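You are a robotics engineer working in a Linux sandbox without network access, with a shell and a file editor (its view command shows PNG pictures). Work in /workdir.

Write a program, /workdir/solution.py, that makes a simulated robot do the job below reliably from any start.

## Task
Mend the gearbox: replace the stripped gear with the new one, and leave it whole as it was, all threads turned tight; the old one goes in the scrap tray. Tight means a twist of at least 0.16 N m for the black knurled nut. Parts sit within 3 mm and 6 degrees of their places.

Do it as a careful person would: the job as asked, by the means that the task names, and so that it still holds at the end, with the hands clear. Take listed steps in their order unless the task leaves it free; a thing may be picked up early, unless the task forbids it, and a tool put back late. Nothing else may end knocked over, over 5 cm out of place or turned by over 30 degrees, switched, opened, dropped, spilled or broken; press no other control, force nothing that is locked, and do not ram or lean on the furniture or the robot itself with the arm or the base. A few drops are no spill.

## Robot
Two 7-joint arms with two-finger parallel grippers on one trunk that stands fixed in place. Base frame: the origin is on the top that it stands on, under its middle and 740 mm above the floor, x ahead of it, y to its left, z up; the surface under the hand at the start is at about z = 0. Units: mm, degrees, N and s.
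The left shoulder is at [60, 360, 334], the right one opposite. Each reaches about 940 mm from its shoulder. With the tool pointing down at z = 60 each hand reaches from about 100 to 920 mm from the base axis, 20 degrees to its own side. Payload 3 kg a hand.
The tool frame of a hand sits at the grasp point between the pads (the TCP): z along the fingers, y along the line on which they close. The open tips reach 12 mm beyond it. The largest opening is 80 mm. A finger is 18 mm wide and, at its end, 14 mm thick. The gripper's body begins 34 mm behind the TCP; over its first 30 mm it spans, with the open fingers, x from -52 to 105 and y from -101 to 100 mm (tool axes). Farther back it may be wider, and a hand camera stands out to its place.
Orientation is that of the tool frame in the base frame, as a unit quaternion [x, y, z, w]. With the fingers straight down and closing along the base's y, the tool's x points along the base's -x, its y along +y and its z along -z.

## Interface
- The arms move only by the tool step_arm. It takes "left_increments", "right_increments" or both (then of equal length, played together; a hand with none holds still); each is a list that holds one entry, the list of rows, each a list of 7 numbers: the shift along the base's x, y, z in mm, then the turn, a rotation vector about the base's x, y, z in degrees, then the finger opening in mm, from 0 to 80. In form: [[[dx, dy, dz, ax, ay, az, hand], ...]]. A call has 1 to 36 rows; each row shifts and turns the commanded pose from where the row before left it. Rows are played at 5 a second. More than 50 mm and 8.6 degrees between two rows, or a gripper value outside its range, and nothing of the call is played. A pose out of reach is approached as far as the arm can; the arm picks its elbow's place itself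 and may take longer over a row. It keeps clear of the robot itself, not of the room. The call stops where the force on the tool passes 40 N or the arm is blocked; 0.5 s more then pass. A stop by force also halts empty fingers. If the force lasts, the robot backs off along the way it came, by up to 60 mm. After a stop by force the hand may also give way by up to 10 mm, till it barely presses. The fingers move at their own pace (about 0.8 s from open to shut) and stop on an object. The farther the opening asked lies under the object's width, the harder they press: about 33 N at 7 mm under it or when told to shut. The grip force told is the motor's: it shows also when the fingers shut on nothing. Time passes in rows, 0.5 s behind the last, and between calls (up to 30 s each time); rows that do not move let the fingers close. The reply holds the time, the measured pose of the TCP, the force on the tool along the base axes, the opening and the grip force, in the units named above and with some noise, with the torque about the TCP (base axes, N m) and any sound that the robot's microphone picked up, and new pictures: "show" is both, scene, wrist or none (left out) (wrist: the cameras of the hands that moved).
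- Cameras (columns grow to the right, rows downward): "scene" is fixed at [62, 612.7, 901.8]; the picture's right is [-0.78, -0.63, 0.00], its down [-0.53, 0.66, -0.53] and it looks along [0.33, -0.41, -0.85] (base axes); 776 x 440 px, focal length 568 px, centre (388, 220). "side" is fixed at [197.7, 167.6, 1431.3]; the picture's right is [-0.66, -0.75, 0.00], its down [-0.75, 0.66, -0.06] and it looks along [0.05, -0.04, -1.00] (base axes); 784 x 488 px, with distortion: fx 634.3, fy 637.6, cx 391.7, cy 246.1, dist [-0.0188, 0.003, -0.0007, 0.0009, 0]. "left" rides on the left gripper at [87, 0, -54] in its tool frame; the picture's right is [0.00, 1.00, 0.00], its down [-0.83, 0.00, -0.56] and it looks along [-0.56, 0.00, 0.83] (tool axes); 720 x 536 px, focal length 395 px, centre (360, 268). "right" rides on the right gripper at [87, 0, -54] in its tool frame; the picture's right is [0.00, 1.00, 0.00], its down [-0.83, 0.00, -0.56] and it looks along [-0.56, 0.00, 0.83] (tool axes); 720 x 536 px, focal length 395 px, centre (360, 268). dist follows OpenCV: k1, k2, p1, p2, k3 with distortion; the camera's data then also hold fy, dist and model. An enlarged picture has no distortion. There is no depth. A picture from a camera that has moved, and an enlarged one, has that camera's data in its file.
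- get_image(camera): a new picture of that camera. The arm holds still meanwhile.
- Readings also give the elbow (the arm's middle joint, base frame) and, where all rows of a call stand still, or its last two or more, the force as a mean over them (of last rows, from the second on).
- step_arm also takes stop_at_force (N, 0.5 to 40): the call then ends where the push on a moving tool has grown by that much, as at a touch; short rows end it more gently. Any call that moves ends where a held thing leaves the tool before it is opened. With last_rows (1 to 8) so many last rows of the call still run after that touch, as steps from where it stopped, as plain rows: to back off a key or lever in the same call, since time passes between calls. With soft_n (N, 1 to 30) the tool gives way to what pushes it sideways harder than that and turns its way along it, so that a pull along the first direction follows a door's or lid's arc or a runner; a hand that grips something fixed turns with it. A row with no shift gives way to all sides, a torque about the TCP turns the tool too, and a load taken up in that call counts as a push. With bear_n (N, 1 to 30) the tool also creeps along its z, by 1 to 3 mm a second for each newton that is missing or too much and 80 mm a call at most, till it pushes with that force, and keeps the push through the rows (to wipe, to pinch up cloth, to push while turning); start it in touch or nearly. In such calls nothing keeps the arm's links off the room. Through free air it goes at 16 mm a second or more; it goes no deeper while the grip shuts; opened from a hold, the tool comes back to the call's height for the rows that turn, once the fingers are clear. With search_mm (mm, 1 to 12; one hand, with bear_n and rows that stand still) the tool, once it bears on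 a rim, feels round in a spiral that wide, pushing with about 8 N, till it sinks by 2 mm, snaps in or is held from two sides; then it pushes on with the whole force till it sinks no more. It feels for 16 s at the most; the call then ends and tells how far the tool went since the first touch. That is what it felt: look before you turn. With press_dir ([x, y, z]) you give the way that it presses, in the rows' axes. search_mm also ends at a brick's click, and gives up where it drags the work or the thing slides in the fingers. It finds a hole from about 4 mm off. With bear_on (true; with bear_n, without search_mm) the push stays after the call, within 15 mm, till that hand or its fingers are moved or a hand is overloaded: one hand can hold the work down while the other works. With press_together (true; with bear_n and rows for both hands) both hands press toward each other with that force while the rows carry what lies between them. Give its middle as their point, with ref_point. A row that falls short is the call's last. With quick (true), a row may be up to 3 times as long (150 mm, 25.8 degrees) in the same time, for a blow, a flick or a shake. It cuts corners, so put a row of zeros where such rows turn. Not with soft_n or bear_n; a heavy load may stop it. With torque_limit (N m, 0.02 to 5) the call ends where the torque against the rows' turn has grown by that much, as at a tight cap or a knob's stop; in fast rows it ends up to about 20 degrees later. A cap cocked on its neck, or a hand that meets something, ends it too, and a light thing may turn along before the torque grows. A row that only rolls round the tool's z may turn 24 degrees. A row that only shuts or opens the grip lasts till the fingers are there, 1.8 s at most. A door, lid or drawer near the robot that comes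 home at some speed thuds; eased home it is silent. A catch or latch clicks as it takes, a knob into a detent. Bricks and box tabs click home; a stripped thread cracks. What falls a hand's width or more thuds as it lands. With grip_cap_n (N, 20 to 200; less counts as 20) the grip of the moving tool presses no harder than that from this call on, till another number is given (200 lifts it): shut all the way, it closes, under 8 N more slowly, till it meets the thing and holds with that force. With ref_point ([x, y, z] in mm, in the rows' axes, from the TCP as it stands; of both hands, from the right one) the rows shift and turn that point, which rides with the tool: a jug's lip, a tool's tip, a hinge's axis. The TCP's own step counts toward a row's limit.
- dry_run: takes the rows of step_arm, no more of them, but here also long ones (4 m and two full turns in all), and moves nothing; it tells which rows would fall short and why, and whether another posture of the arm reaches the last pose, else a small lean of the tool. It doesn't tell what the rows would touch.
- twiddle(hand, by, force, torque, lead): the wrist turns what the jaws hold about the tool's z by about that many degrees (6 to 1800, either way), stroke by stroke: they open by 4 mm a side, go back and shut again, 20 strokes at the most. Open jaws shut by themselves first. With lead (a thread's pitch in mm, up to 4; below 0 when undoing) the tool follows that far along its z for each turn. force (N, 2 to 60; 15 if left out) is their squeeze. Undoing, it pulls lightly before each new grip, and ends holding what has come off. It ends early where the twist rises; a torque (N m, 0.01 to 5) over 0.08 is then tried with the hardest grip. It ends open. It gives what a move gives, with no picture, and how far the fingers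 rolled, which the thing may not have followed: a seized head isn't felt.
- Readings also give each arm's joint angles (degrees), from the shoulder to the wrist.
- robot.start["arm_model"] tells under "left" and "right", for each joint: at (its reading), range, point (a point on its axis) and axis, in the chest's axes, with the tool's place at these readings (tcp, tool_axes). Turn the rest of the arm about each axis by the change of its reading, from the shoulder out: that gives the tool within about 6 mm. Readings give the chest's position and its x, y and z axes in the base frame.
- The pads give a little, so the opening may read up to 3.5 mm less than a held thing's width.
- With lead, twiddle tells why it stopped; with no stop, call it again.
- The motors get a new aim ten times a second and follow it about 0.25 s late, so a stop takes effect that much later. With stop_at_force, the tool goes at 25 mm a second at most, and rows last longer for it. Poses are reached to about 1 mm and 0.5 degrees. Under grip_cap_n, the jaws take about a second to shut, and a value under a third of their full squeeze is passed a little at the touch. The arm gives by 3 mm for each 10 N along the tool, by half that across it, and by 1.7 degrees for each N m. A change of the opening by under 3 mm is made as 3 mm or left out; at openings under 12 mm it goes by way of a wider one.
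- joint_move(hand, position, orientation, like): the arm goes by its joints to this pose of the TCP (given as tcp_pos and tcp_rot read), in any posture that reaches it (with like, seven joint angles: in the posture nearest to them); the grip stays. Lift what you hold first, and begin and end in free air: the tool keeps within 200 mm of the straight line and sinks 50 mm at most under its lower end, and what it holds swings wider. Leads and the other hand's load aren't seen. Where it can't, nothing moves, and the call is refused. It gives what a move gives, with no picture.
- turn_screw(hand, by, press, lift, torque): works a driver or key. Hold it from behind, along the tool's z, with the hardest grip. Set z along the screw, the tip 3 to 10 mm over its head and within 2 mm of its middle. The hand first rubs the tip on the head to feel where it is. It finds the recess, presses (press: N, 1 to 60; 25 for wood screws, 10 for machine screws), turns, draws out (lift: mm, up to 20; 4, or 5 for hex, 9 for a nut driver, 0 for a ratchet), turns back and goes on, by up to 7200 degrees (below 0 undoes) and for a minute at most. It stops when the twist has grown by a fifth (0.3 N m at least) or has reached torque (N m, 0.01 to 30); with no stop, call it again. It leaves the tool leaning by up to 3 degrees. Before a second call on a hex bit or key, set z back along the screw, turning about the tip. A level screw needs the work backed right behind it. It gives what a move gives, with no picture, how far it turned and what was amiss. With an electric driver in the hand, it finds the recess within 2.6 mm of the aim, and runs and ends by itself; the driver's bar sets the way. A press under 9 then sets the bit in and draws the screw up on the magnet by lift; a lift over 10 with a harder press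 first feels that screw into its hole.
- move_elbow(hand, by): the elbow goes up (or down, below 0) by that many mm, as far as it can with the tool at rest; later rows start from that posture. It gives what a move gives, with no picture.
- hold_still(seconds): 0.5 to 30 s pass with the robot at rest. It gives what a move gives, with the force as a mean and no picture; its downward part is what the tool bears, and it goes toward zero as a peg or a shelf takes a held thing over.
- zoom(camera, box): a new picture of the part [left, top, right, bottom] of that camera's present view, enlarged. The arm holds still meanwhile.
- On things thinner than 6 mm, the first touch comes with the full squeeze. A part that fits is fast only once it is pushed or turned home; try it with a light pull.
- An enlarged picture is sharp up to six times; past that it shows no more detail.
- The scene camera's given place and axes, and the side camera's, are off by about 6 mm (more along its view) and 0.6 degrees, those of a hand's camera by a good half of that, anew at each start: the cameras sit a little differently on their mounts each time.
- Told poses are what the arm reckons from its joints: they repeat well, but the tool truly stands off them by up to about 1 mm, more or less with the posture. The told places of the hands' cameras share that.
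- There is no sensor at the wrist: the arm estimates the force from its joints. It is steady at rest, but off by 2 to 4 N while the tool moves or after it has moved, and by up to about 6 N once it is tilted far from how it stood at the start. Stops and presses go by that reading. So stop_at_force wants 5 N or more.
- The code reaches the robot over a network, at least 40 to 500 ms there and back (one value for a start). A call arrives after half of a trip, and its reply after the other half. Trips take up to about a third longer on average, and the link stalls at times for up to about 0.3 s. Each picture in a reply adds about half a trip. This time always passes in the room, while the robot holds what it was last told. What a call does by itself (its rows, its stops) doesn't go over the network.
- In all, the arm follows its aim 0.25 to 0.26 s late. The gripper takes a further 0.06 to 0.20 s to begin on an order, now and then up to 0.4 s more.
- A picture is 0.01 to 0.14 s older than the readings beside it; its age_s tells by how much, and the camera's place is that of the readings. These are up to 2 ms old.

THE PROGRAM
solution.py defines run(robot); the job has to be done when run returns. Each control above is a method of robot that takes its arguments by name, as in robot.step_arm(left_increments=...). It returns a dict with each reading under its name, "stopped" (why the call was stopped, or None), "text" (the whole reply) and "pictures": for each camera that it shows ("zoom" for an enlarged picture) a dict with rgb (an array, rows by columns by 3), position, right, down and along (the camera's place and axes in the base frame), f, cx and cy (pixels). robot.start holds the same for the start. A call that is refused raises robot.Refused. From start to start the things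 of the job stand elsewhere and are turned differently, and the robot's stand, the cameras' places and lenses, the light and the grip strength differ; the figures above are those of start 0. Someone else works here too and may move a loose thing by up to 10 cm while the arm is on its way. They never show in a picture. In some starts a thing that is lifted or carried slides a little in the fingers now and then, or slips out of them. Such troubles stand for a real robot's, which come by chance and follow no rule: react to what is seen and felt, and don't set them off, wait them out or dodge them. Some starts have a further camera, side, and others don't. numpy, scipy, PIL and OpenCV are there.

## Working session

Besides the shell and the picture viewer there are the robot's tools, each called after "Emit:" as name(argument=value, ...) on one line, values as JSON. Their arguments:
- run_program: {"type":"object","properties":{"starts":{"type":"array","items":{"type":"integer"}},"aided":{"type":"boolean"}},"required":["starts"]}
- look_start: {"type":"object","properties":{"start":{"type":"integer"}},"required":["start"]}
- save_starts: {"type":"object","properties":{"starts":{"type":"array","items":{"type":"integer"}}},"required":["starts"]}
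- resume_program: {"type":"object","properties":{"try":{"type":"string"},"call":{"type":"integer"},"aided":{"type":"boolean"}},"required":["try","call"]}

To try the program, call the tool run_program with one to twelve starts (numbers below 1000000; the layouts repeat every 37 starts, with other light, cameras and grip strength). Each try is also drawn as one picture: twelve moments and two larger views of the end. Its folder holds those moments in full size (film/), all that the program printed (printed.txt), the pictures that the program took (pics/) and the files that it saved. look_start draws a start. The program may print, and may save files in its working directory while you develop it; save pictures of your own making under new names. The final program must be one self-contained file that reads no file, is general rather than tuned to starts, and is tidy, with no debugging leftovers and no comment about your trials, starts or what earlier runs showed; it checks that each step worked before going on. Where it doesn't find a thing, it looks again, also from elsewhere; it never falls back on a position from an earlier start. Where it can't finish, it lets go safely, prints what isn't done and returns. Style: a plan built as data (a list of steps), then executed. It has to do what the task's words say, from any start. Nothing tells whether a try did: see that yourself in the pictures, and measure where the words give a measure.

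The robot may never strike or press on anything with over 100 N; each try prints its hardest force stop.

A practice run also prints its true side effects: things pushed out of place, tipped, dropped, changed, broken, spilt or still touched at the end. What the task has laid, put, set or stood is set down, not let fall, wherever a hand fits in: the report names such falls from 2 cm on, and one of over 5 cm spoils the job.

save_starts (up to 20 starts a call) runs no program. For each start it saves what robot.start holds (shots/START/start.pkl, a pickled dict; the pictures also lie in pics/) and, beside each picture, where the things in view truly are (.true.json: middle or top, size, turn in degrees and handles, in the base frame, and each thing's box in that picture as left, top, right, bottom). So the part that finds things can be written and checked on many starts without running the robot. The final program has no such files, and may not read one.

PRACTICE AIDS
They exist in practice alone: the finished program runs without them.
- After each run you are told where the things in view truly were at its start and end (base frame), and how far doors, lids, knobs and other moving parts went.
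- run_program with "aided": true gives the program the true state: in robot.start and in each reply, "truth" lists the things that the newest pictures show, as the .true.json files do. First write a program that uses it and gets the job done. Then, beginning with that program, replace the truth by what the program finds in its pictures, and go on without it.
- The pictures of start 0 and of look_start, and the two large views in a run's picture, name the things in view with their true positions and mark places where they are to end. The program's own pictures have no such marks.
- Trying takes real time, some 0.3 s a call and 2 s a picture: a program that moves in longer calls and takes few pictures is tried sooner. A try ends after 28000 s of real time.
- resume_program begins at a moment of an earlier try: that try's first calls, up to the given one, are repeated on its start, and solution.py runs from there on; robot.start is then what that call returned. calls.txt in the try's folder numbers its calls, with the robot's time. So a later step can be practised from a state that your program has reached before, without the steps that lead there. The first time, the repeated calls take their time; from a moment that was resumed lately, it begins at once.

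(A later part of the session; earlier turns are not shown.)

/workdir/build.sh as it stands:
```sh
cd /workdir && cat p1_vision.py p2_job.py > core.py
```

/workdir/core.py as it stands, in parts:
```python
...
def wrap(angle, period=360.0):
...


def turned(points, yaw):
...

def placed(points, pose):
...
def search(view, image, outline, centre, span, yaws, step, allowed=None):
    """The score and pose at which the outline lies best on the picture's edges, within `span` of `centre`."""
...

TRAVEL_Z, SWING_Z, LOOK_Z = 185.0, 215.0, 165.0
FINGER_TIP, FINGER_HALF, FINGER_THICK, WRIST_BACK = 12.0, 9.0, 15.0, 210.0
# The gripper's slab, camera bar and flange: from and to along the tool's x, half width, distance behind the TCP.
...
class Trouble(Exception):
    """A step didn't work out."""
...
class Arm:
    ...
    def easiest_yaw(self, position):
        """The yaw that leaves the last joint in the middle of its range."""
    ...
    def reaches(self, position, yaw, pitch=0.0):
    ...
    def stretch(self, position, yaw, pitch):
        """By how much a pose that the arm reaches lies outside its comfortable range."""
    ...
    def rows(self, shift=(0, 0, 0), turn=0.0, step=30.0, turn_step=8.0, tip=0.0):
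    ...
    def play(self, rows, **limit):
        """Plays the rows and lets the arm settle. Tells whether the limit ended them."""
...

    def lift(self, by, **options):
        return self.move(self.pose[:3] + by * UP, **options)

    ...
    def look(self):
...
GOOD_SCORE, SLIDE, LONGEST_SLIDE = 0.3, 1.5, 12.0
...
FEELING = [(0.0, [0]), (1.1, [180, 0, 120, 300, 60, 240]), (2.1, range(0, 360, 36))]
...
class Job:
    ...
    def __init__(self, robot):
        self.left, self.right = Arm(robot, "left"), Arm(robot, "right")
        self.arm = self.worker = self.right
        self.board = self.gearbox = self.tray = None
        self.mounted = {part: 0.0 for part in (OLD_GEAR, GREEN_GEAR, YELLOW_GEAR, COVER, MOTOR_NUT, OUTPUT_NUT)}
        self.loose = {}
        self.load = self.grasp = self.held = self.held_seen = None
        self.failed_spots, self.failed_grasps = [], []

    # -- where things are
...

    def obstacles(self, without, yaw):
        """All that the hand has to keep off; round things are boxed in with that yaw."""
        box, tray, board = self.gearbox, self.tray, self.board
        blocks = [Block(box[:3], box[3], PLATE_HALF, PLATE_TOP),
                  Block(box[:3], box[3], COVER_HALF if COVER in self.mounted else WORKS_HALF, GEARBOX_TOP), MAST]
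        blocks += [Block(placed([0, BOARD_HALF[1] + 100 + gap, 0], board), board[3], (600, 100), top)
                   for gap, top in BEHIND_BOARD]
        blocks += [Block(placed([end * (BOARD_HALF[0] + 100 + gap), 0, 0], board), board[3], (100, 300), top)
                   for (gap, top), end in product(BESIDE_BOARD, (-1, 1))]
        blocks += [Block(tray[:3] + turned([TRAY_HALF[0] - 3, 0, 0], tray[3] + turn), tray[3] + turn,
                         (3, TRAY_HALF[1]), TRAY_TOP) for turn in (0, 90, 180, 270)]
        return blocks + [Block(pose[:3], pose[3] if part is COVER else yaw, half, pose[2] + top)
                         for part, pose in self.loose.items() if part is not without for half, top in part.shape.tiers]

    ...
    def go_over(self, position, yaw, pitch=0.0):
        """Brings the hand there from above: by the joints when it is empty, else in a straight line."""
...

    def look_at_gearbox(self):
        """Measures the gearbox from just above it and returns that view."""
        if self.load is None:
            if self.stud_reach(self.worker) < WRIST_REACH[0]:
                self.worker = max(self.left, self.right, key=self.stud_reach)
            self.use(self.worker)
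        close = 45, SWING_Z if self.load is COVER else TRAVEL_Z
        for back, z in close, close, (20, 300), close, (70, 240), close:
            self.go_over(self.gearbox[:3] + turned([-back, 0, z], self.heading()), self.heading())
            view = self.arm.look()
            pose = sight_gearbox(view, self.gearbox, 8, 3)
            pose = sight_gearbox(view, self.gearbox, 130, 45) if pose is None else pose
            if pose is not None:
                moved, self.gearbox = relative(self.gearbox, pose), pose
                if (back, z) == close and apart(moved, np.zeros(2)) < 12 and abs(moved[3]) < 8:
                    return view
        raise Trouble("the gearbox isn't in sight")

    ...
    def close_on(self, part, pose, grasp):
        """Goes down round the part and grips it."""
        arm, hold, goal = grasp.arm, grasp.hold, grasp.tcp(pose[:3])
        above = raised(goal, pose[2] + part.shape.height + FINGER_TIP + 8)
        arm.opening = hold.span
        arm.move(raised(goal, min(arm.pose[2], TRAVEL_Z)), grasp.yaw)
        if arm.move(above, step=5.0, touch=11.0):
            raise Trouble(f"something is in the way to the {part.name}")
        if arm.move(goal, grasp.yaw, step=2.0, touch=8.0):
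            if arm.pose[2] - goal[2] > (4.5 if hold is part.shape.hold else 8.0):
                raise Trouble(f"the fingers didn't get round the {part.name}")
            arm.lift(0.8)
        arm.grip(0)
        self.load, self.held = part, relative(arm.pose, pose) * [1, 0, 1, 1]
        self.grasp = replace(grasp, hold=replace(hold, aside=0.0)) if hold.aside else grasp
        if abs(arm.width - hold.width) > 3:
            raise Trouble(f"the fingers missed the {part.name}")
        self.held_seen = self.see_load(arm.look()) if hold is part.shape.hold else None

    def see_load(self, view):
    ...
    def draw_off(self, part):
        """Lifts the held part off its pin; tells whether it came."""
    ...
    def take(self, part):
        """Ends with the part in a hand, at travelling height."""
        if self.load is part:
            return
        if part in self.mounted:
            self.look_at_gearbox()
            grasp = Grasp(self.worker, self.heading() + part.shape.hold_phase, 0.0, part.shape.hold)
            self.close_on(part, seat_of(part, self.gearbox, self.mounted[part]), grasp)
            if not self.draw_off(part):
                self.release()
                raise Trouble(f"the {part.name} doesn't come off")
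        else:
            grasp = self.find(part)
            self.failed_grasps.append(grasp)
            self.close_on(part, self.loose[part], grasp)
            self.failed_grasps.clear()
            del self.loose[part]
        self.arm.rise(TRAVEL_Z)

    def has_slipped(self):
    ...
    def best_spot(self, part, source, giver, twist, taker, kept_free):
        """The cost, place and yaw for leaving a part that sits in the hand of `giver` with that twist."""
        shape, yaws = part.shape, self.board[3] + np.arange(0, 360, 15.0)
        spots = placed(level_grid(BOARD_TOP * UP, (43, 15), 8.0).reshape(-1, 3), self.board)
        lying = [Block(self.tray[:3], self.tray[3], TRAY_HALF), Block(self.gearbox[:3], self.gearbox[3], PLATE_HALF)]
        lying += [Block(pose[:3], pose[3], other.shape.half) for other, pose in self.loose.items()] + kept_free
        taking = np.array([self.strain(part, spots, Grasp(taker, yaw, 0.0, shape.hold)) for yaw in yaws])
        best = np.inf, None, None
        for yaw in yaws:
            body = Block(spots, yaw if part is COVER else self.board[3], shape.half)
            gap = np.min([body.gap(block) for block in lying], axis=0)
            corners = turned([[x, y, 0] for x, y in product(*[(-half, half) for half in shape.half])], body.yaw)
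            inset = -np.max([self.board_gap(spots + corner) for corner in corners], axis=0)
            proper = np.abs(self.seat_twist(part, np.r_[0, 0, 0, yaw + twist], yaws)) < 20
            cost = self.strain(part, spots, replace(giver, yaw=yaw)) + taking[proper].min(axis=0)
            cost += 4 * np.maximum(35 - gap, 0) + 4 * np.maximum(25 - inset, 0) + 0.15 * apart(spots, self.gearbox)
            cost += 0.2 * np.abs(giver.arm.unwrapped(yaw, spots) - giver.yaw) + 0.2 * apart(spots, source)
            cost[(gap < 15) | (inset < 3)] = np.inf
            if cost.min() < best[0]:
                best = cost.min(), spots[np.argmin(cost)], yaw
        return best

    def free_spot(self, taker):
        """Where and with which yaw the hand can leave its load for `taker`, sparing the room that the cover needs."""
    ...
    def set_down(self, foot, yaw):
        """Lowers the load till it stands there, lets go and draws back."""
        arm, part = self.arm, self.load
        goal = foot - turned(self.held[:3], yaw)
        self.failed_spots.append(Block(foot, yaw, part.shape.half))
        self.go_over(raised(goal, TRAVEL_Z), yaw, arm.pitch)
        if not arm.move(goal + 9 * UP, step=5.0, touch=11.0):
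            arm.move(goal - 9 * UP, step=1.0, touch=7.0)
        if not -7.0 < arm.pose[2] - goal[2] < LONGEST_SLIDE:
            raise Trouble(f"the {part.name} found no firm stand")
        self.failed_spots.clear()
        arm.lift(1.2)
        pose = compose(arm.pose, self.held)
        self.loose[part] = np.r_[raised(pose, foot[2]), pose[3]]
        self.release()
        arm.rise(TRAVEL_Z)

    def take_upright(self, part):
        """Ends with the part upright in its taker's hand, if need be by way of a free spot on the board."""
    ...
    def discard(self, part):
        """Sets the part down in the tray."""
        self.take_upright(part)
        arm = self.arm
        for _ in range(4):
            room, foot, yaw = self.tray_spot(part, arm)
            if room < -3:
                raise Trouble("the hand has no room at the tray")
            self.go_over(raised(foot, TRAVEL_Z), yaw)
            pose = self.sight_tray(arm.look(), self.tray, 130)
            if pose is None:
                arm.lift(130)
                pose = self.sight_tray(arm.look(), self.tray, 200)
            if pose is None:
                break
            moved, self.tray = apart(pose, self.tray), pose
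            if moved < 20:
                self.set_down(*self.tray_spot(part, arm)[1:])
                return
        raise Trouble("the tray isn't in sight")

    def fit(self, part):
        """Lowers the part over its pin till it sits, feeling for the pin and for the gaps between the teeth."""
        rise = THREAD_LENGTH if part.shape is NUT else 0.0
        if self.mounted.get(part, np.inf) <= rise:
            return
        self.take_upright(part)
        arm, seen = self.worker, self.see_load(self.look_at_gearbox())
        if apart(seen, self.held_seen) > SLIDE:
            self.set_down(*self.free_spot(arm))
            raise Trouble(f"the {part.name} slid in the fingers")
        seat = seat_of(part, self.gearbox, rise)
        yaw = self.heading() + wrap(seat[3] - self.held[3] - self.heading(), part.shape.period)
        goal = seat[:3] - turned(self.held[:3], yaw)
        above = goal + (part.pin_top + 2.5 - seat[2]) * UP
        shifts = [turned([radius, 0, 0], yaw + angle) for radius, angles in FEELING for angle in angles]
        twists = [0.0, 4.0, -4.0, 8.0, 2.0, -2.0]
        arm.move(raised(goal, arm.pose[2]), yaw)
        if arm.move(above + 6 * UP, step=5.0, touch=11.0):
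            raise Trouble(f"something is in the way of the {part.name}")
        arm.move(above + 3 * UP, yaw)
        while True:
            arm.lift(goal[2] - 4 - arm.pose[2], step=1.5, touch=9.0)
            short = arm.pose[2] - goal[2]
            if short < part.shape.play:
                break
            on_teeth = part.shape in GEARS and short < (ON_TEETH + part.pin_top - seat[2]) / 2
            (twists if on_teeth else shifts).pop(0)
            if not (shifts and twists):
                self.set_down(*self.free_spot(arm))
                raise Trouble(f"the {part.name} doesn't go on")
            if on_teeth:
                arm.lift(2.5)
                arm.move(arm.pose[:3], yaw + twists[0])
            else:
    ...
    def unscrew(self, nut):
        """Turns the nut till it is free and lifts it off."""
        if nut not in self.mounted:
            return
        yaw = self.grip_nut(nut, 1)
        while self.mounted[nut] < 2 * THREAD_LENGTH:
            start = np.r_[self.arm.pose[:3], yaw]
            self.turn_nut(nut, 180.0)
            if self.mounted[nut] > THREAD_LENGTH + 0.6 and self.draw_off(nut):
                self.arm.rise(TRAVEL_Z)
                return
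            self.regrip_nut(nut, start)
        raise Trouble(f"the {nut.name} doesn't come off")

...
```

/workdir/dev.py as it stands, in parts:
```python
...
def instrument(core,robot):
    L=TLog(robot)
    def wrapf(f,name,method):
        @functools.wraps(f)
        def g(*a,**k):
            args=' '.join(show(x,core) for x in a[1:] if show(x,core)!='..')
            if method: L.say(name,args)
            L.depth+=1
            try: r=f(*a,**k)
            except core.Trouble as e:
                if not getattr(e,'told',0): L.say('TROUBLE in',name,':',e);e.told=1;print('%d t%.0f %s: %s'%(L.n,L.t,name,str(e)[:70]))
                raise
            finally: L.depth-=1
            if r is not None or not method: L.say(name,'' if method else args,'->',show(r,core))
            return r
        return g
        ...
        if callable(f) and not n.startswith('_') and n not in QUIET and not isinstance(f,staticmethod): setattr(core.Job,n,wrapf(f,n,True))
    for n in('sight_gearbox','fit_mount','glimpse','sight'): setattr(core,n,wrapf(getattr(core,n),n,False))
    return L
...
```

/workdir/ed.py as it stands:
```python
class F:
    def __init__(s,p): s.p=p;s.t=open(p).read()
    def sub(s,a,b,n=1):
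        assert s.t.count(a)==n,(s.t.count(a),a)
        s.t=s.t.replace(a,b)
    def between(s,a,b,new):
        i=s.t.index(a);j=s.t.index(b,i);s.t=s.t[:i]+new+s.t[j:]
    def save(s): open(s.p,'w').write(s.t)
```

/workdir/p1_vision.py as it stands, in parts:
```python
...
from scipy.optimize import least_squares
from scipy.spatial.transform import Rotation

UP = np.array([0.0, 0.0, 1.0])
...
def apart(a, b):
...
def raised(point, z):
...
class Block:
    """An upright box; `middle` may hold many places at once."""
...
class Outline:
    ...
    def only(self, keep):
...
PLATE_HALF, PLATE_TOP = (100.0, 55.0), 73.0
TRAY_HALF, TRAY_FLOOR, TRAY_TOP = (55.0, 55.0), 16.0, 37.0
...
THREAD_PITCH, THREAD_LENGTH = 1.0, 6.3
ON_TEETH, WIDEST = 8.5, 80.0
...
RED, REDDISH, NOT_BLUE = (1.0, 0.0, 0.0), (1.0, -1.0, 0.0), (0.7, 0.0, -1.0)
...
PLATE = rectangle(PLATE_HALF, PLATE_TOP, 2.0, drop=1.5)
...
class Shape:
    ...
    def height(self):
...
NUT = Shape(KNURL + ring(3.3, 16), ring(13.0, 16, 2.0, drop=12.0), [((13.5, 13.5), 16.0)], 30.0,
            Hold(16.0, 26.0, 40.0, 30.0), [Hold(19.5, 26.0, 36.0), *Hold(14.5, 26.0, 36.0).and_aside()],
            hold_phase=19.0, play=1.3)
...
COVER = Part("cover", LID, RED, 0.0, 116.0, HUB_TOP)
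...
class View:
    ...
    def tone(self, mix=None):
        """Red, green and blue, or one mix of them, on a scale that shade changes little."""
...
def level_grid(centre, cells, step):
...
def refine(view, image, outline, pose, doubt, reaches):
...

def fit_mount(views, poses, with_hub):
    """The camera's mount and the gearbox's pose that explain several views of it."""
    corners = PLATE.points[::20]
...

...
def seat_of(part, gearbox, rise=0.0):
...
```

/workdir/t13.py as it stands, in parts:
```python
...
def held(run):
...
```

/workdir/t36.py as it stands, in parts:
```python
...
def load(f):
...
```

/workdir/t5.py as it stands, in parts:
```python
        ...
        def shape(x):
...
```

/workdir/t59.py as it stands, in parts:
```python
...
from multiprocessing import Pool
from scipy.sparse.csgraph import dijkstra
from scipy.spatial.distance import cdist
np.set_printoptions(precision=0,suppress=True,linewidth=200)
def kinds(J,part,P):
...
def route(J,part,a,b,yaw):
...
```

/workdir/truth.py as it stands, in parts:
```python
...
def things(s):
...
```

```bash
cd /workdir; cat > t63.py <<'E'
import re,sys,glob,numpy as np,collections
from core import *
np.set_printoptions(precision=1,suppress=True,linewidth=200)
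SH=[(r,a) for r,A in FEELING for a in A];out=[]
for f in sorted(sum((glob.glob('runs/%s*/trace.txt'%a) for a in sys.argv[1:]),[])):
    step=None;Z=[];pin={};d=None;L=open(f).readlines();arm=None
    for i,l in enumerate(L):
        m=re.match(r'\s*\d+\s+[\d.]+  (\w.*)',l)
        if m and '->' not in l:
            if step and step.startswith('fit') and 'gear' in step and Z and d is not None and len(Z)<17:
                k=sum(z>(128 if 'yellow' not in step else 143) for z in Z);r,a=SH[k];v=turned([r,0,0],a)[:2]
                p=np.mean([pin[n] for n in pin if 'yellow' not in n or 'yellow' in step],0)
                out.append((f[5:17],arm,step[4:10],k,v,d,p,d2))
            step=m[1].strip();Z=[];d=None;d2=None
        m=re.search(r'\. ([lr]) step \[ *0\. +0\. +-[\d.]+ +0\. *\] 9.0 p \[([^\]]*)\]',l)
        if m: Z.append(float(m[2].split(',')[2]));arm=m[1]
        m=re.search(r'close_on (.*?) \[.*y(-?\d+) ',l)
        if m: yaw=float(m[2]);first=True
        m=re.search(r' sight (.*?gear) \[([^\]]*)\] True -> \(([\d.]+), \[([^\]]*)\]',l)
        if m:
            a,b=np.array(m[2].split(),float),np.array(m[4].split(),float)
            if first:
                e=turned(b[:3]-a[:3],-yaw)[:2];first=False
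                if a[2]>60: pin[m[1]]=e
                else: d=e
            else:
                h=[x for x in L[max(0,i-4):i] if 'sight_gearbox' in x]
                if h:
                    g=np.array(re.search(r'-> \[([^\]]*)\]',h[-1])[1].split(),float)
                    d2=turned(b[:3]-a[:3],-np.degrees(np.arctan2(*(g[:2]-a[:2])[::-1])))[:2]
out.sort(key=lambda o:o[4][0])
for o in out:
    if o[3]>2 : print(*o)
for name,sel in (('k0',lambda o:o[3]==0),('k1',lambda o:o[3]==1),('k2',lambda o:o[3]==2),('k3',lambda o:o[3]==3),('k6',lambda o:o[3]==6),('k>6',lambda o:o[3]>6)):
    S=[o for o in out if sel(o)]
    np.set_printoptions(precision=2)
    print(name,len(S),'board',np.mean([o[5] for o in S],0),np.std([o[5] for o in S],0),'pin',np.mean([o[6] for o in S],0),np.std([o[6] for o in S],0),'diff',np.mean([o[5]-o[6] for o in S],0),np.std([o[5]-o[6] for o in S],0),'arms',collections.Counter(o[1] for o in S))
E
python3 t63.py 035 037 038 039
```

```text
037_start128 r new ge 12 [-2.1  0. ] [2.  0.9] [0.7 0.9] [1.9 0.8]
038_start133 r new ge 12 [-2.1  0. ] [0.4 0.6] [-0.6  0.7] [0.4 0.6]
039_start179 l new ge 12 [-2.1  0. ] [ 1.8 -0.5] [ 0.1 -0.6] [ 1.7 -0.4]
037_start131 r green  11 [-1.7  1.2] [3.3 0.2] [2.  0.3] [3.3 0.1]
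035_start122 l new ge 6 [-0.6 -1. ] [1.  0.7] [0.5 0.8] [1.1 0.8]
035_start123 l new ge 6 [-0.6 -1. ] [1.1 0.6] [0.6 0.5] [1.  0.6]
037_start125 l green  6 [-0.6 -1. ] [ 0.7 -0.4] [ 0.3 -0.5] [ 0.6 -0.4]
039_start137 l new ge 6 [-0.6 -1. ] [1.3 0. ] [0.5 0.2] [1.3 0.1]
035_start112 r new ge 3 [-0.5  1. ] [ 1.  -0.4] [ 1.3 -0.3] [ 1.  -0.3]
035_start112 r yellow 3 [-0.5  1. ] [ 1.2 -0.4] [ 0.9 -0.4] [ 1.1 -0.4]
035_start115 r new ge 3 [-0.5  1. ] [ 2.  -0.1] [1.6 0.2] [2. 0.]
035_start119 l yellow 3 [-0.5  1. ] [ 0.3 -0.3] [-0.6 -0.2] [ 0.4 -0.2]
035_start121 r green  3 [-0.5  1. ] [ 0.4 -0.3] [ 1.3 -0.3] [ 0.4 -0.4]
037_start131 r new ge 3 [-0.5  1. ] [1.7 0.3] [2.  0.3] [1.7 0.2]
038_start136 r new ge 3 [-0.5  1. ] [1.  0.1] [0.6 0.2] [1.  0.1]
038_start136 r green  3 [-0.5  1. ] [1.  0.1] [0.6 0.2] [0.9 0.2]
038_start140 r new ge 3 [-0.5  1. ] [ 2.  -0.7] [ 1.7 -0.6] [ 1.8 -0.7]
038_start140 r green  3 [-0.5  1. ] [ 1.9 -0.8] [ 1.7 -0.6] [ 1.9 -0.9]
038_start143 r green  3 [-0.5  1. ] [ 0.4 -0.6] [ 1.3 -0.7] [ 0.4 -0.7]
039_start146 r new ge 3 [-0.5  1. ] [ 1.3 -0.5] [ 1.9 -0.4] [ 1.3 -0.6]
039_start146 r yellow 3 [-0.5  1. ] [ 0.5 -0.6] [ 1.5 -0.4] [ 0.4 -0.4]
039_start151 r new ge 3 [-0.5  1. ] [1.  0.3] [0.9 0.5] [1.  0.3]
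039_start151 r green  3 [-0.5  1. ] [0.7 0.4] [0.9 0.5] [0.6 0.3]
039_start151 r yellow 3 [-0.5  1. ] [0.5 0.3] [0.7 0.4] [0.5 0.3]
035_start122 l yellow 4 [ 0.6 -1. ] [0.3 0.7] [0.2 0.8] [0.2 0.8]
037_start125 l new ge 4 [ 0.6 -1. ] [ 0.4 -0.4] [ 0.3 -0.5] [ 0.4 -0.4]
038_start135 l new ge 4 [ 0.6 -1. ] [ 0.5 -0.2] [ 2.1 -0.2] [ 0.5 -0. ]
038_start135 l green  4 [ 0.6 -1. ] [ 1.3 -0.1] [ 2.1 -0.2] [ 1.2 -0.1]
k0 58 board [ 0.38 -0.05] [0.69 0.65] pin [ 0.57 -0.02] [0.8  0.65] diff [-0.19 -0.03] [0.66 0.11] arms Counter({'r': 37, 'l': 21})
k1 35 board [0.69 0.06] [0.62 0.53] pin [0.5  0.08] [0.79 0.53] diff [ 0.19 -0.01] [0.53 0.12] arms Counter({'r': 21, 'l': 14})
k2 2 board [-0.14 -0.01] [0.22 0.04] pin [1.23 0.  ] [0.42 0.14] diff [-1.37 -0.01] [0.2 0.1] arms Counter({'r': 2})
k3 16 board [ 1.06 -0.2 ] [0.56 0.41] pin [ 1.13 -0.11] [0.63 0.4 ] diff [-0.07 -0.09] [0.56 0.09] arms Counter({'r': 15, 'l': 1})
k6 4 board [1.02 0.23] [0.22 0.46] pin [0.48 0.24] [0.08 0.48] diff [ 0.55 -0.01] [0.15 0.13] arms Counter({'l': 4})
k>6 4 board [1.89 0.3 ] [1.   0.54] pin [0.55 0.32] [0.93 0.6 ] diff [ 1.34 -0.01] [0.27 0.07] arms Counter({'r': 3, 'l': 1})
```

```bash
cd /workdir; cat > t64.py <<'E'
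# where the hand stood (in the heading's frame, from the seen seat) when it gripped on the pin, touched, and ended seated
import re,sys,glob,numpy as np,collections
from core import *
np.set_printoptions(precision=2,suppress=True,linewidth=200)
X={'new':-15,'str':-15,'gre':15,'yel':45};out=collections.defaultdict(list)
for f in sorted(sum((glob.glob('runs/%s*/trace.txt'%a) for a in sys.argv[1:]),[])):
    step='';box=None;n=0;prev=''
    for i,l in enumerate(open(f)):
        m=re.match(r'\s*\d+\s+[\d.]+  (\w.*)',l)
        if m and '->' not in l: step=m[1].strip();n=0;box=None
        m=re.search(r'sight_gearbox.*-> \[([^\]]*)\]',l)
        if m: box=np.array(m[1].split(),float)
        m=re.search(r'\. ([lr]) step \[([^\]]*)\] ?([\d.]*) p \[([^\]]*)\] F \[([^\]]*)\]',l)
        if m and box is not None and step.endswith('gear'):
            k=step.split()[1][:3];p=np.array(m[4].split(','),float);d=np.array(m[2].split(),float)
            h=(90 if m[1]=='r' else -90);h=h+wrap(box[3]-h,180)
            e=turned(p-placed([X[k],0,0],box),-h)[:2]
            if np.hypot(*e)>6: continue
            if step.startswith('fit'):
                if m[3]=='11.0': out[m[1],'fit 1 above'].append(e)
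                elif m[3]=='9.0':
                    if n==0: out[m[1],'fit 3 first '+('on top' if p[2]>(143 if k=='yel' else 128) else 'seated')].append(e)
                    elif p[2]<(143 if k=='yel' else 128): out[m[1],'fit 4 seated later'].append(e)
                    n+=1
                elif n==0 and -4<d[2]<-1.5: out[m[1],'fit 2 settled'].append(e)
            else:
                if m[3]=='8.0': out[m[1],'take 1 open'].append(e)
                if m[3]=='9.0': out[m[1],'take 3 lifted'].append(e)
                if not d.any(): out[m[1],'take 2 shut'].append(e)
for k in sorted(out): print(k,len(out[k]),np.mean(out[k],0),np.std(out[k],0))
E
python3 t64.py 035 037 038 039; sed -n 480,500p runs/039_start150/trace.txt | cut -c1-190
```

```text
('l', 'fit 1 above') 45 [-0.11  0.08] [0.69 0.41]
('l', 'fit 2 settled') 44 [0.02 0.03] [0.66 0.29]
('l', 'fit 3 first on top') 24 [0.23 0.  ] [0.66 0.39]
('l', 'fit 3 first seated') 21 [ 0.01 -0.01] [0.63 0.25]
('l', 'fit 4 seated later') 25 [-0.34 -0.35] [0.9  0.39]
('l', 'take 1 open') 48 [ 0.05 -0.03] [0.48 0.46]
('l', 'take 2 shut') 48 [ 0.05 -0.15] [0.45 0.35]
('l', 'take 3 lifted') 48 [ 0.01 -0.04] [0.49 0.47]
('r', 'fit 1 above') 78 [-0.04  0.  ] [0.62 0.39]
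('r', 'fit 2 settled') 77 [0.02 0.  ] [0.66 0.41]
('r', 'fit 3 first on top') 41 [0.18 0.04] [0.67 0.49]
('r', 'fit 3 first seated') 37 [0.21 0.03] [0.54 0.39]
('r', 'fit 4 seated later') 42 [-0.47  0.35] [0.67 0.5 ]
('r', 'take 1 open') 84 [-0.06 -0.07] [0.4  0.42]
('r', 'take 2 shut') 84 [-0.07  0.12] [0.42 0.39]
('r', 'take 3 lifted') 84 [-0.18  0.04] [0.45 0.47]
 284  656.9   look_at_gearbox  -> ..
 284  656.9   sight green gear [382.   21.7 172.2 129.4] True -> (0.44, [382.2  21.9 172.2 129.6])
 285  658.9   . r step [-19.2  23.2   0.    0.3] p [362.5, 45.5, 185.2] F [1.7, -1.4, -0.5] Mz 0.14 op 46.8   
 286  661.7   . r step [  0.5  -0.7 -43.3   0. ] 11.0 p [363.3, 44.8, 142.0] F [1.5, 0.0, -0.2] Mz -0.07 op 46.8   
 287  662.9   . r step [-0.3 -0.  -3.1  0.1] p [363.3, 44.7, 138.9] F [2.0, -1.5, -0.5] Mz -0.14 op 46.8   
 288  665.2   . r step [  0.    0.  -35.8   0. ] 9.0 p [362.7, 45.0, 132.6] F [0.5, -0.1, -1.5] Mz 0.16 op 46.8  ose now lies on the row's line, as far along as the tool got 
 289  666.6   . r step [0.  0.  4.5 0. ] p [363.3, 44.7, 136.8] F [1.6, 0.1, -2.2] Mz -0.06 op 46.8   
 290  667.8   . r step [ 0.4 -0.8  0.   0.1] p [364.1, 44.0, 136.6] F [0.3, -0.2, -2.3] Mz -0.14 op 46.8   
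 291  669.5   . r step [  0.    0.  -33.5   0. ] 9.0 p [363.8, 43.7, 134.3] F [1.0, -1.1, 1.0] Mz -0.05 op 46.8  ose now lies on the row's line, as far along as the tool got 
 292  670.9   . r step [0.  0.  4.5 0. ] p [363.8, 43.9, 138.8] F [1.3, -1.1, -2.4] Mz -0.22 op 46.8   
 293  672.0   . r step [-1.5  1.7  0.   0.1] p [362.2, 45.0, 138.4] F [1.2, -0.7, -1.2] Mz -0.05 op 46.8   
 294  677.6   . r step [  0.    0.  -35.3   0. ] 9.0 p [362.6, 45.5, 107.6] F [1.7, -0.3, -0.3] Mz -0.15 op 46.8  ose now lies on the row's line, as far along as the tool got 
 295  678.8   . r step [0.  0.  0.6 0. ] p [362.5, 45.2, 108.6] F [1.2, -0.1, -1.1] Mz -0.05 op 46.8   
 295  678.8   release 
 296  680.2    . r step [0. 0. 0. 0.] p [362.5, 45.2, 108.6] F [1.2, -0.1, -1.0] Mz -0.05 op 54.8   
 297  681.8   . r step [ 0.   0.  76.4  0. ] p [362.0, 45.3, 185.0] F [1.9, -0.8, -1.8] Mz -0.19 op 54.8   
 297  681.8  fit yellow gear
 297  681.8   take_upright yellow gear
 297  681.8    take yellow gear
 297  681.8     find yellow gear
 297  681.8      choose_grasp yellow gear
```

```bash
cd /workdir; cat > t65.py <<'E'
import re,sys,glob,numpy as np,collections
from core import *
np.set_printoptions(precision=1,suppress=True,linewidth=200)
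SH=[(r,a) for r,A in FEELING for a in A];out=collections.defaultdict(list)
kind=lambda n:'nut' if 'nut' in n else 'cover' if 'cover' in n else 'yellow' if 'yellow' in n else 'step'
TOP={'nut':147.5,'cover':135,'yellow':143,'step':128}
for f in sorted(sum((glob.glob('runs/%s*/trace.txt'%a) for a in sys.argv[1:]),[])):
    step=None;Z=[];pin={};d=None;L=open(f).readlines();arm=None;first=False
    for i,l in enumerate(L):
        m=re.match(r'\s*\d+\s+[\d.]+  (\w.*)',l)
        if m and '->' not in l:
            if step and step.startswith('fit') and Z and d is not None and kind(step) in pin:
                k=sum(z>TOP[kind(step)] for z in Z);out[kind(step),min(k,7)].append(d[0]-pin[kind(step)][0])
            step=m[1].strip();Z=[];d=None
        m=re.search(r'\. ([lr]) step \[ *0\. +0\. +-[\d.]+ +0\. *\] 9.0 p \[([^\]]*)\]',l)
        if m: Z.append(float(m[2].split(',')[2]));arm=m[1]
        m=re.search(r'close_on (.*?) \[.*y(-?\d+) ',l)
        if m: yaw=float(m[2]);first=True
        m=re.search(r' sight (.*?) \[([^\]]*)\] True -> \(([\d.]+), \[([^\]]*)\]',l)
        if m and first:
            a,b=np.array(m[2].split(),float),np.array(m[4].split(),float)
            e=turned(b[:3]-a[:3],-yaw)[:2];first=False
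            if a[2]>60: pin[kind(m[1])]=e
            else: d=e
for k in sorted(out): print(k,np.sort(out[k]))
E
python3 t65.py 035 037 038 039; sed -n '870,935p' runs/039_start147/trace.txt | cut -c1-150 | grep -v taker | head -50
```

```text
('cover', 0) [-0.2 -0.   0.   0.3  0.3  0.4  0.4  0.4  0.4  0.5  0.5  0.5  0.5  0.5  0.5  0.5  0.6  0.6  0.7  0.7  0.8  0.8  0.9  0.9  1.   1.   1.1  1.1  1.1  1.4  1.4]
('cover', 1) [0.8 0.8 0.9 1.1 1.1 1.4 1.5 1.7]
('cover', 7) [0.9]
('nut', 0) [-2.5 -1.9 -1.6 -1.6 -1.5 -1.4 -0.6 -0.2 -0.  -0.   0.1  0.2  0.2  0.2  0.3  0.3  0.4  0.4  0.5  0.5  0.5  0.5  0.6  0.6  0.6  0.6  0.7  0.8  0.8  1.   1.1  1.1  1.2  1.2  1.3  1.3  1.4  1.4  1.4
  1.4  1.4  1.4  1.4  1.5  1.5  1.5  1.5  1.5  1.5  1.6  1.6  1.6  1.6  1.7  1.8  1.8  1.9  2.2  2.2  2.2  2.4  2.5  3. ]
('nut', 1) [0.6 0.7 0.8 1.4 1.5 1.8]
('nut', 2) [-2.5 -0.5  0.9  1.1]
('nut', 3) [0.4]
('nut', 4) [-1.3]
('nut', 7) [0.4]
('step', 0) [-1.5 -1.  -0.9 -0.9 -0.8 -0.8 -0.7 -0.7 -0.7 -0.7 -0.6 -0.6 -0.6 -0.5 -0.2 -0.1 -0.1 -0.1  0.1  0.1  0.2  0.2  0.3  0.4  0.5  0.5  0.5  0.7  0.8]
('step', 1) [-0.6 -0.5 -0.5 -0.3 -0.3 -0.3 -0.2 -0.2 -0.   0.   0.1  0.2  0.2  0.2  0.4  0.4  0.5  0.5  0.5  0.5  0.6  0.7  0.8  0.8  0.8  1.1  1.1  1.6]
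('step', 2) [-1.4 -1.2]
('step', 3) [-1.  -0.5 -0.3 -0.2  0.   0.2  0.4  0.5  0.5  0.5  0.7  0.7]
('step', 4) [-1.8 -1.1 -0. ]
('step', 6) [0.2 0.3 0.7 0.8]
('step', 7) [1.  1.3 1.8 1.9]
('yellow', 0) [-0.4 -0.3 -0.2 -0.1 -0.  -0.   0.   0.   0.2  0.2  0.2  0.3  0.4  0.4  0.4  0.6  0.7  0.8  0.9  0.9  1.   1.2  1.4  1.5  1.7  1.7  1.8  2.3  2.6]
('yellow', 1) [0.4 1.2 1.4 1.4 1.6 1.7 2. ]
('yellow', 3) [-0.3  0.   1.   1.8]
('yellow', 4) [0.6]
 499 1069.8    . r step [ 0.   0.  32.8  0. ] p [260.8, 184.0, 185.0] F [-0.9, 0.7, 0.5] Mz -0.29 op 0.0   
 499 1069.8  fit nut at the output end
 499 1069.8   take_upright nut at the output end
 499 1069.8    take nut at the output end
 499 1069.8     find nut at the output end
 499 1069.8      choose_grasp nut at the output end
 499 1069.8      choose_grasp  -> <right y137 p0 h16/0>
 500 1070.9      . r step [ 0.  0. 30.  0.] p [260.8, 184.4, 214.7] F [-1.0, 0.4, 0.5] Mz -0.04 op 76.4   
 501 1072.8      . r join  p [378.1, 9.7, 215.2] F [1.0, 1.1, 1.7] Mz -0.07 op 79.6 [ 53   0  -4 138   0  42 -88]  
 502 1074.1      . r step [ -0.3   0.7 -50.2  -0.1] p [377.1, 10.6, 165.0] F [0.5, 0.6, 0.5] Mz -0.37 op 79.6   
 503 1074.1      make_out nut at the output end [377.8  10.4  12. ]
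 503 1074.1       glimpse nut at the output end [377.8  10.4  12. ] 14 None -> (0.69, [379.8   8.4  12.    0. ])
 503 1074.1       sight nut at the output end [379.8   8.4  12.    0. ] -> (0.59, [377.9   9.7  12.    1.2])
 503 1074.1      make_out  -> [377.9   9.7  12.    1.2]
 503 1074.1      choose_grasp nut at the output end <right y137 p0 h16/0>
 503 1074.1      choose_grasp  -> <right y140 p0 h16/0>
 503 1074.1     find  -> <right y140 p0 h16/0>
 503 1074.1     close_on nut at the output end [377.9   9.7  12.    1.2] <right y140 p0 h16/0>
 504 1075.6      . r step [ 0.1 -0.3  0.   3.1] p [377.1, 10.7, 165.2] F [0.7, -0.7, 0.7] Mz -0.14 op 39.7   
 505 1081.4      . r step [   0.8   -1.  -117.2    0. ] 11.0 p [377.5, 11.2, 46.9] F [0.0, -0.1, 2.0] Mz -0.2 op 39.7   
 506 1084.3      . r step [  0.4  -1.5 -18.9   0.2] 8.0 p [377.3, 10.2, 28.3] F [0.2, 0.8, 2.6] Mz -0.18 op 39.7   
 507 1085.8      . r step [0. 0. 0. 0.] p [377.2, 10.2, 28.4] F [0.1, 0.5, 2.7] Mz -0.19 op 25.4   
 508 1085.8      sight nut at the output end [378.9   9.2  12.1   1.2] True -> (0.72, [377.7  10.   12.1   2.3])
 509 1088.3     . r step [  0.    0.  156.5   0. ] p [377.7, 9.6, 184.8] F [0.6, 0.2, -0.3] Mz -0.04 op 25.4   
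 509 1088.3   look_at_gearbox 
 510 1090.8    . r step [-127.4   46.5    0.2  -55. ] p [250.3, 56.7, 185.2] F [-0.2, -0.9, 1.4] Mz -0.02 op 25.4   
 511 1090.8    sight_gearbox [254.2 100.9   0.  265. ] 8 3 -> [254.4 102.7   0.  264.7]
 511 1090.8   look_at_gearbox  -> ..
 511 1090.8   sight nut at the output end [250.4  55.  168.7 -53.6] True -> (0.69, [250.4  56.6 168.7 -23.7])
 512 1092.6   . r step [ -3.5 -35.    0.  -11.7] p [247.0, 21.0, 184.6] F [-0.1, 1.8, 1.2] Mz 0.04 op 25.4   
 513 1094.7   . r step [  0.   -0.2 -26.7   0. ] 11.0 p [246.6, 21.1, 157.9] F [0.9, 0.2, 2.6] Mz -0.04 op 25.4   
 514 1095.8   . r step [ 0.4 -0.3 -3.  -0.2] p [247.1, 20.3, 155.1] F [-0.9, -0.7, 2.2] Mz -0.07 op 25.4   
 515 1098.3   . r step [  0.    0.  -12.4   0. ] 9.0 p [246.8, 20.1, 148.2] F [0.2, 0.0, 2.0] Mz -0.14 op 25.4  ose now lies on the row's line, as far
 516 1099.6   . r step [0.  0.  4.5 0. ] p [247.2, 20.6, 152.5] F [-1.3, -1.2, -0.1] Mz 0.14 op 25.4   
 517 1100.7   . r step [-0.5 -0.8  0.   0.4] p [246.2, 20.2, 152.4] F [0.5, -0.6, 0.0] Mz -0.07 op 25.4   
 518 1102.6   . r step [ 0.   0.  -9.7  0. ] 9.0 p [246.4, 20.4, 148.1] F [0.2, -0.8, 0.8] Mz -0.01 op 25.4  ose now lies on the row's line, as far al
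 519 1104.0   . r step [0.  0.  4.5 0. ] p [246.3, 20.3, 152.6] F [0.6, -0.1, 0.8] Mz -0.18 op 25.4   
 520 1105.2   . r step [ 1.   1.6  0.  -0.2] p [247.7, 21.3, 152.5] F [0.5, 1.1, 1.2] Mz -0.1 op 25.4   
 521 1106.8   . r step [ 0.   0.  -9.8  0. ] 9.0 p [248.1, 21.8, 151.2] F [-1.2, -1.1, 2.2] Mz -0.16 op 25.4  ose now lies on the row's line, as far a
 522 1108.2   . r step [0.  0.  4.5 0. ] p [248.0, 21.7, 155.0] F [-0.5, 0.3, -1.2] Mz -0.18 op 25.4   
 523 1109.3   . r step [-2.  -1.1  0.  -0.2] p [246.0, 20.6, 155.2] F [1.2, -0.4, 0.5] Mz -0.08 op 25.4   
 524 1111.7   . r step [  0.    0.  -12.5   0. ] 9.0 p [246.4, 20.2, 148.2] F [0.9, -1.0, 2.4] Mz -0.01 op 25.4  ose now lies on the row's line, as fa
 525 1113.0   . r step [0.  0.  4.5 0. ] p [245.5, 21.0, 152.2] F [-0.6, 0.2, -0.4] Mz -0.29 op 25.4   
 526 1114.1   . r step [2.6 0.1 0.  0.4] p [248.0, 20.9, 152.9] F [0.2, 0.2, -0.3] Mz -0.07 op 25.4   
 527 1115.4   . r step [  0.    0.  -10.2   0. ] 9.0 p [248.0, 20.8, 151.1] F [-0.6, -0.7, 2.4] Mz -0.13 op 25.4  ose now lies on the row's line, as f
 528 1116.8   . r step [0.  0.  4.5 0. ] p [248.0, 21.0, 155.4] F [0.4, -0.1, -0.8] Mz -0.05 op 25.4   
 529 1117.9   . r step [-1.7  0.6  0.  -0.2] p [246.4, 21.1, 155.4] F [0.2, -0.6, 0.4] Mz -0.04 op 25.4   
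 530 1120.1   . r step [  0.    0.  -12.7   0. ] 9.0 p [246.5, 21.1, 150.3] F [-1.4, -0.5, 2.1] Mz 0.17 op 25.4  ose now lies on the row's line, as fa
 531 1121.4   . r step [0.  0.  4.5 0. ] p [246.4, 20.9, 155.0] F [0.5, -0.2, 0.6] Mz -0.07 op 25.4   
 532 1122.5   . r step [ 1.4 -0.9  0.   0.4] p [247.8, 20.5, 154.8] F [0.7, 0.0, 0.6] Mz -0.03 op 25.4   
```

```bash
cd /workdir; cat > e64.py <<'E'
from ed import F
v=F('p1_vision.py')
v.sub("from scipy.spatial.transform import Rotation\n","from scipy.sparse.csgraph import dijkstra\nfrom scipy.spatial.transform import Rotation\n")
v.sub('''def fit_mount(views''','''def confirm_gearbox(view, pose):
    """The gearbox's pose, trued by its long sides in a view from close above, or None if it isn't there any more."""
    sides = PLATE.only(np.abs(PLATE.normals[:, 1]) > 0.5)
    pose, matched = refine(view, view.tone(RED), sides, pose, [1, 1, 0, 1], [4, 3, 2])
    return pose if np.sum(matched) >= 60 else None


def fit_mount(views''')
v.save()
j=F('p2_job.py')
j.sub("TRAVEL_Z, SWING_Z, LOOK_Z = 185.0, 215.0, 165.0\n","TRAVEL_Z, SWING_Z, LOOK_Z, CARRIED_FOOT_Z = 185.0, 215.0, 165.0, 155.0\n")
j.sub('''    def lift(self, by, **options):''','''    def follow(self, way, yaw):
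        """Goes through these places, the first of them its own, while the last joint turns evenly to that yaw."""
        easiest = self.easiest_yaw(way)
        yaws = easiest + np.linspace(self.pose[3] - easiest[0], wrap(yaw - easiest[-1]), len(way))
        self.play([row for shift, turn in zip(np.diff(way, axis=0), np.diff(yaws)) for row in self.rows(shift, turn)])

    def lift(self, by, **options):''')
j.sub('''        self.failed_spots, self.failed_grasps = [], []
''','''        self.seen_ahead_on_pin = {}
        self.failed_spots, self.failed_grasps = [], []
''')
j.sub('''    def obstacles(self, without, yaw):''','''    def footprints(self):
        return [Block(self.tray[:3], self.tray[3], TRAY_HALF), Block(self.gearbox[:3], self.gearbox[3], PLATE_HALF),
                *(Block(pose[:3], pose[3], part.shape.half) for part, pose in self.loose.items())]

    def obstacles(self, without, yaw):''')
j.between('''        lying = [Block(self.tray[:3]''','''        taking = np.array(''','''        lying = self.footprints() + kept_free
''')
j.sub('''    def look_at_gearbox(self):''','''    def route(self, goal):
        """Places on the way to `goal` that keep the load over the bare board as far as may be."""
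        arm, grid = self.arm, placed(level_grid(goal[2] * UP, (16, 5), 20.0).reshape(-1, 3), self.board)
        places, yaw = np.vstack([arm.pose[:3], goal, grid]), arm.easiest_yaw(self.board)
        costs = np.where(arm.reaches(places, yaw), 1 + arm.stretch(places, yaw, 0.0) / 20, 1000.0)
        for block in self.footprints():
            gap = block.gap(Block(places, block.yaw, self.load.shape.half))
            costs += 20 * np.clip(1 - gap / 12, 0, 1)
        steps = apart(places, places[:, None]) + 0.1
        _, onward = dijkstra(steps * (costs + costs[:, None]) * np.where(steps < 46, 1, 1000), indices=1,
                             return_predecessors=True)
        way = [0]
        while way[-1] != 1:
            way.append(onward[way[-1]])
        return places[way]

    def carry(self, position, yaw):
        """Brings the load over that place: low if it is held well, and a small one round the other things."""
        arm, held_well = self.arm, self.grasp.hold is self.load.shape.hold
        goal = raised(position, CARRIED_FOOT_Z - self.held[2] if held_well else TRAVEL_Z)
        if held_well and self.load is not COVER:
            arm.rise(goal[2])
            arm.follow(self.route(goal), yaw)
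        self.go_over(goal, yaw, arm.pitch)

    def look_at_gearbox(self):''')
j.sub('''        self.held_seen = self.see_load(arm.look()) if hold is part.shape.hold else None
''','''        if hold is part.shape.hold:
            self.held_seen = self.see_load(arm.look())
            ahead = self.held_seen[0] - self.held[0]
            # A part that is taken off its pin shows how one must look in the fingers to go onto it.
            if part in self.mounted:
                self.seen_ahead_on_pin[arm, part.shape] = ahead
            self.held[0] += np.clip(ahead - self.seen_ahead_on_pin.get((arm, part.shape), ahead), -3, 3)
''')
j.sub('''        """Ends with the part in a hand, at travelling height."""''','''        """Ends with the part in a hand and clear of its pin."""''')
j.sub('''            del self.loose[part]
        self.arm.rise(TRAVEL_Z)
''','''            del self.loose[part]
''')
j.sub("        self.go_over(raised(goal, TRAVEL_Z), yaw, arm.pitch)\n","        self.carry(goal, yaw)\n")
j.sub("            self.go_over(raised(foot, TRAVEL_Z), yaw)\n","            self.carry(foot, yaw)\n")
j.sub('''self.draw_off(nut):
                self.arm.rise(TRAVEL_Z)
''','''self.draw_off(nut):
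''')
j.between('''    def fit(self, part):''','''        shifts = [turned(''','''    def seating(self, part, rise):
        """The worker's place and yaw at which its load sits on its pin."""
        seat, heading = seat_of(part, self.gearbox, rise), self.heading()
        yaw = heading + wrap(seat[3] - self.held[3] - heading, part.shape.period)
        return seat[:3] - turned(self.held[:3], yaw), yaw

    def bring_over_pin(self, part):
        """Fetches the part and checks on arrival that neither it nor the gearbox has shifted."""
        if self.load is None:
            self.look_at_gearbox()
        self.take_upright(part)
        position, yaw = self.seating(part, 0.0)
        if part is COVER:
            self.go_over(raised(position, SWING_Z), yaw)
        else:
            self.carry(position, yaw)
        view = self.worker.look()
        pose = confirm_gearbox(view, self.gearbox)
        if pose is None:
            view = self.look_at_gearbox()
        else:
            self.gearbox = pose
        if apart(self.see_load(view), self.held_seen) > SLIDE:
            self.set_down(*self.free_spot(self.worker))
            raise Trouble(f"the {part.name} slid in the fingers")

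    def fit(self, part):
        """Lowers the part over its pin till it sits, feeling for the pin and for the gaps between the teeth."""
        rise = THREAD_LENGTH if part.shape is NUT else 0.0
        if self.mounted.get(part, np.inf) <= rise:
            return
        self.bring_over_pin(part)
        arm, (goal, yaw), depth = self.worker, self.seating(part, rise), part.pin_top - part.seat_z - rise
        above = goal + (depth + 2.5) * UP
''')
j.sub("short < (ON_TEETH + part.pin_top - seat[2]) / 2","short < (ON_TEETH + depth) / 2")
j.save()
d=F('dev.py')
d.sub("QUIET={","QUIET={'taker','route','footprints','seating',")
d.sub("'fit_mount',","'fit_mount','confirm_gearbox',")
d.save()
E
python3 e64.py && sh build.sh && python3 -c "import core" && awk 'length>120' core.py; grep -n "def fit(" -A45 core.py | tail -42
```

```text
1162-            return
1163-        self.bring_over_pin(part)
1164-        arm, (goal, yaw), depth = self.worker, self.seating(part, rise), part.pin_top - part.seat_z - rise
1165-        above = goal + (depth + 2.5) * UP
1166-        shifts = [turned([radius, 0, 0], yaw + angle) for radius, angles in FEELING for angle in angles]
1167-        twists = [0.0, 4.0, -4.0, 8.0, 2.0, -2.0]
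1168-        arm.move(raised(goal, arm.pose[2]), yaw)
1169-        if arm.move(above + 6 * UP, step=5.0, touch=11.0):
1170-            raise Trouble(f"something is in the way of the {part.name}")
1171-        arm.move(above + 3 * UP, yaw)
1172-        while True:
1173-            arm.lift(goal[2] - 4 - arm.pose[2], step=1.5, touch=9.0)
1174-            short = arm.pose[2] - goal[2]
1175-            if short < part.shape.play:
1176-                break
1177-            on_teeth = part.shape in GEARS and short < (ON_TEETH + depth) / 2
1178-            (twists if on_teeth else shifts).pop(0)
1179-            if not (shifts and twists):
1180-                self.set_down(*self.free_spot(arm))
1181-                raise Trouble(f"the {part.name} doesn't go on")
1182-            if on_teeth:
1183-                arm.lift(2.5)
1184-                arm.move(arm.pose[:3], yaw + twists[0])
1185-            else:
1186-                arm.lift(4.5, step=3.0)
1187-                arm.move(raised(goal + shifts[0], arm.pose[2]), yaw + twists[0])
1188-        arm.lift(0.6)
1189-        self.mounted[part] = rise
1190-        self.release()
1191-        arm.rise(TRAVEL_Z)
1192-        if part is COVER:
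1193-            self.check_height(part)
1194-
1195-    def grip_nut(self, nut, way):
1196-        """Grips a nut on its stud for a half turn that way, the fingers clear of the hub at both ends."""
1197-        self.look_at_gearbox()
1198-        pose = seat_of(nut, self.gearbox, np.clip(self.mounted[nut], 0, THREAD_LENGTH))
1199-        yaws = pose[3] + NUT.hold_phase + np.arange(-720, 720, NUT.period)
1200-        yaw = min(yaws[np.abs(wrap(yaws - pose[3], 180)) < 46],
1201-                  key=lambda start: abs(start + 90 * way - self.worker.easiest_yaw(pose)))
1202-        self.close_on(nut, pose, Grasp(self.worker, yaw, 0.0, NUT.hold))
1203-        return yaw
```

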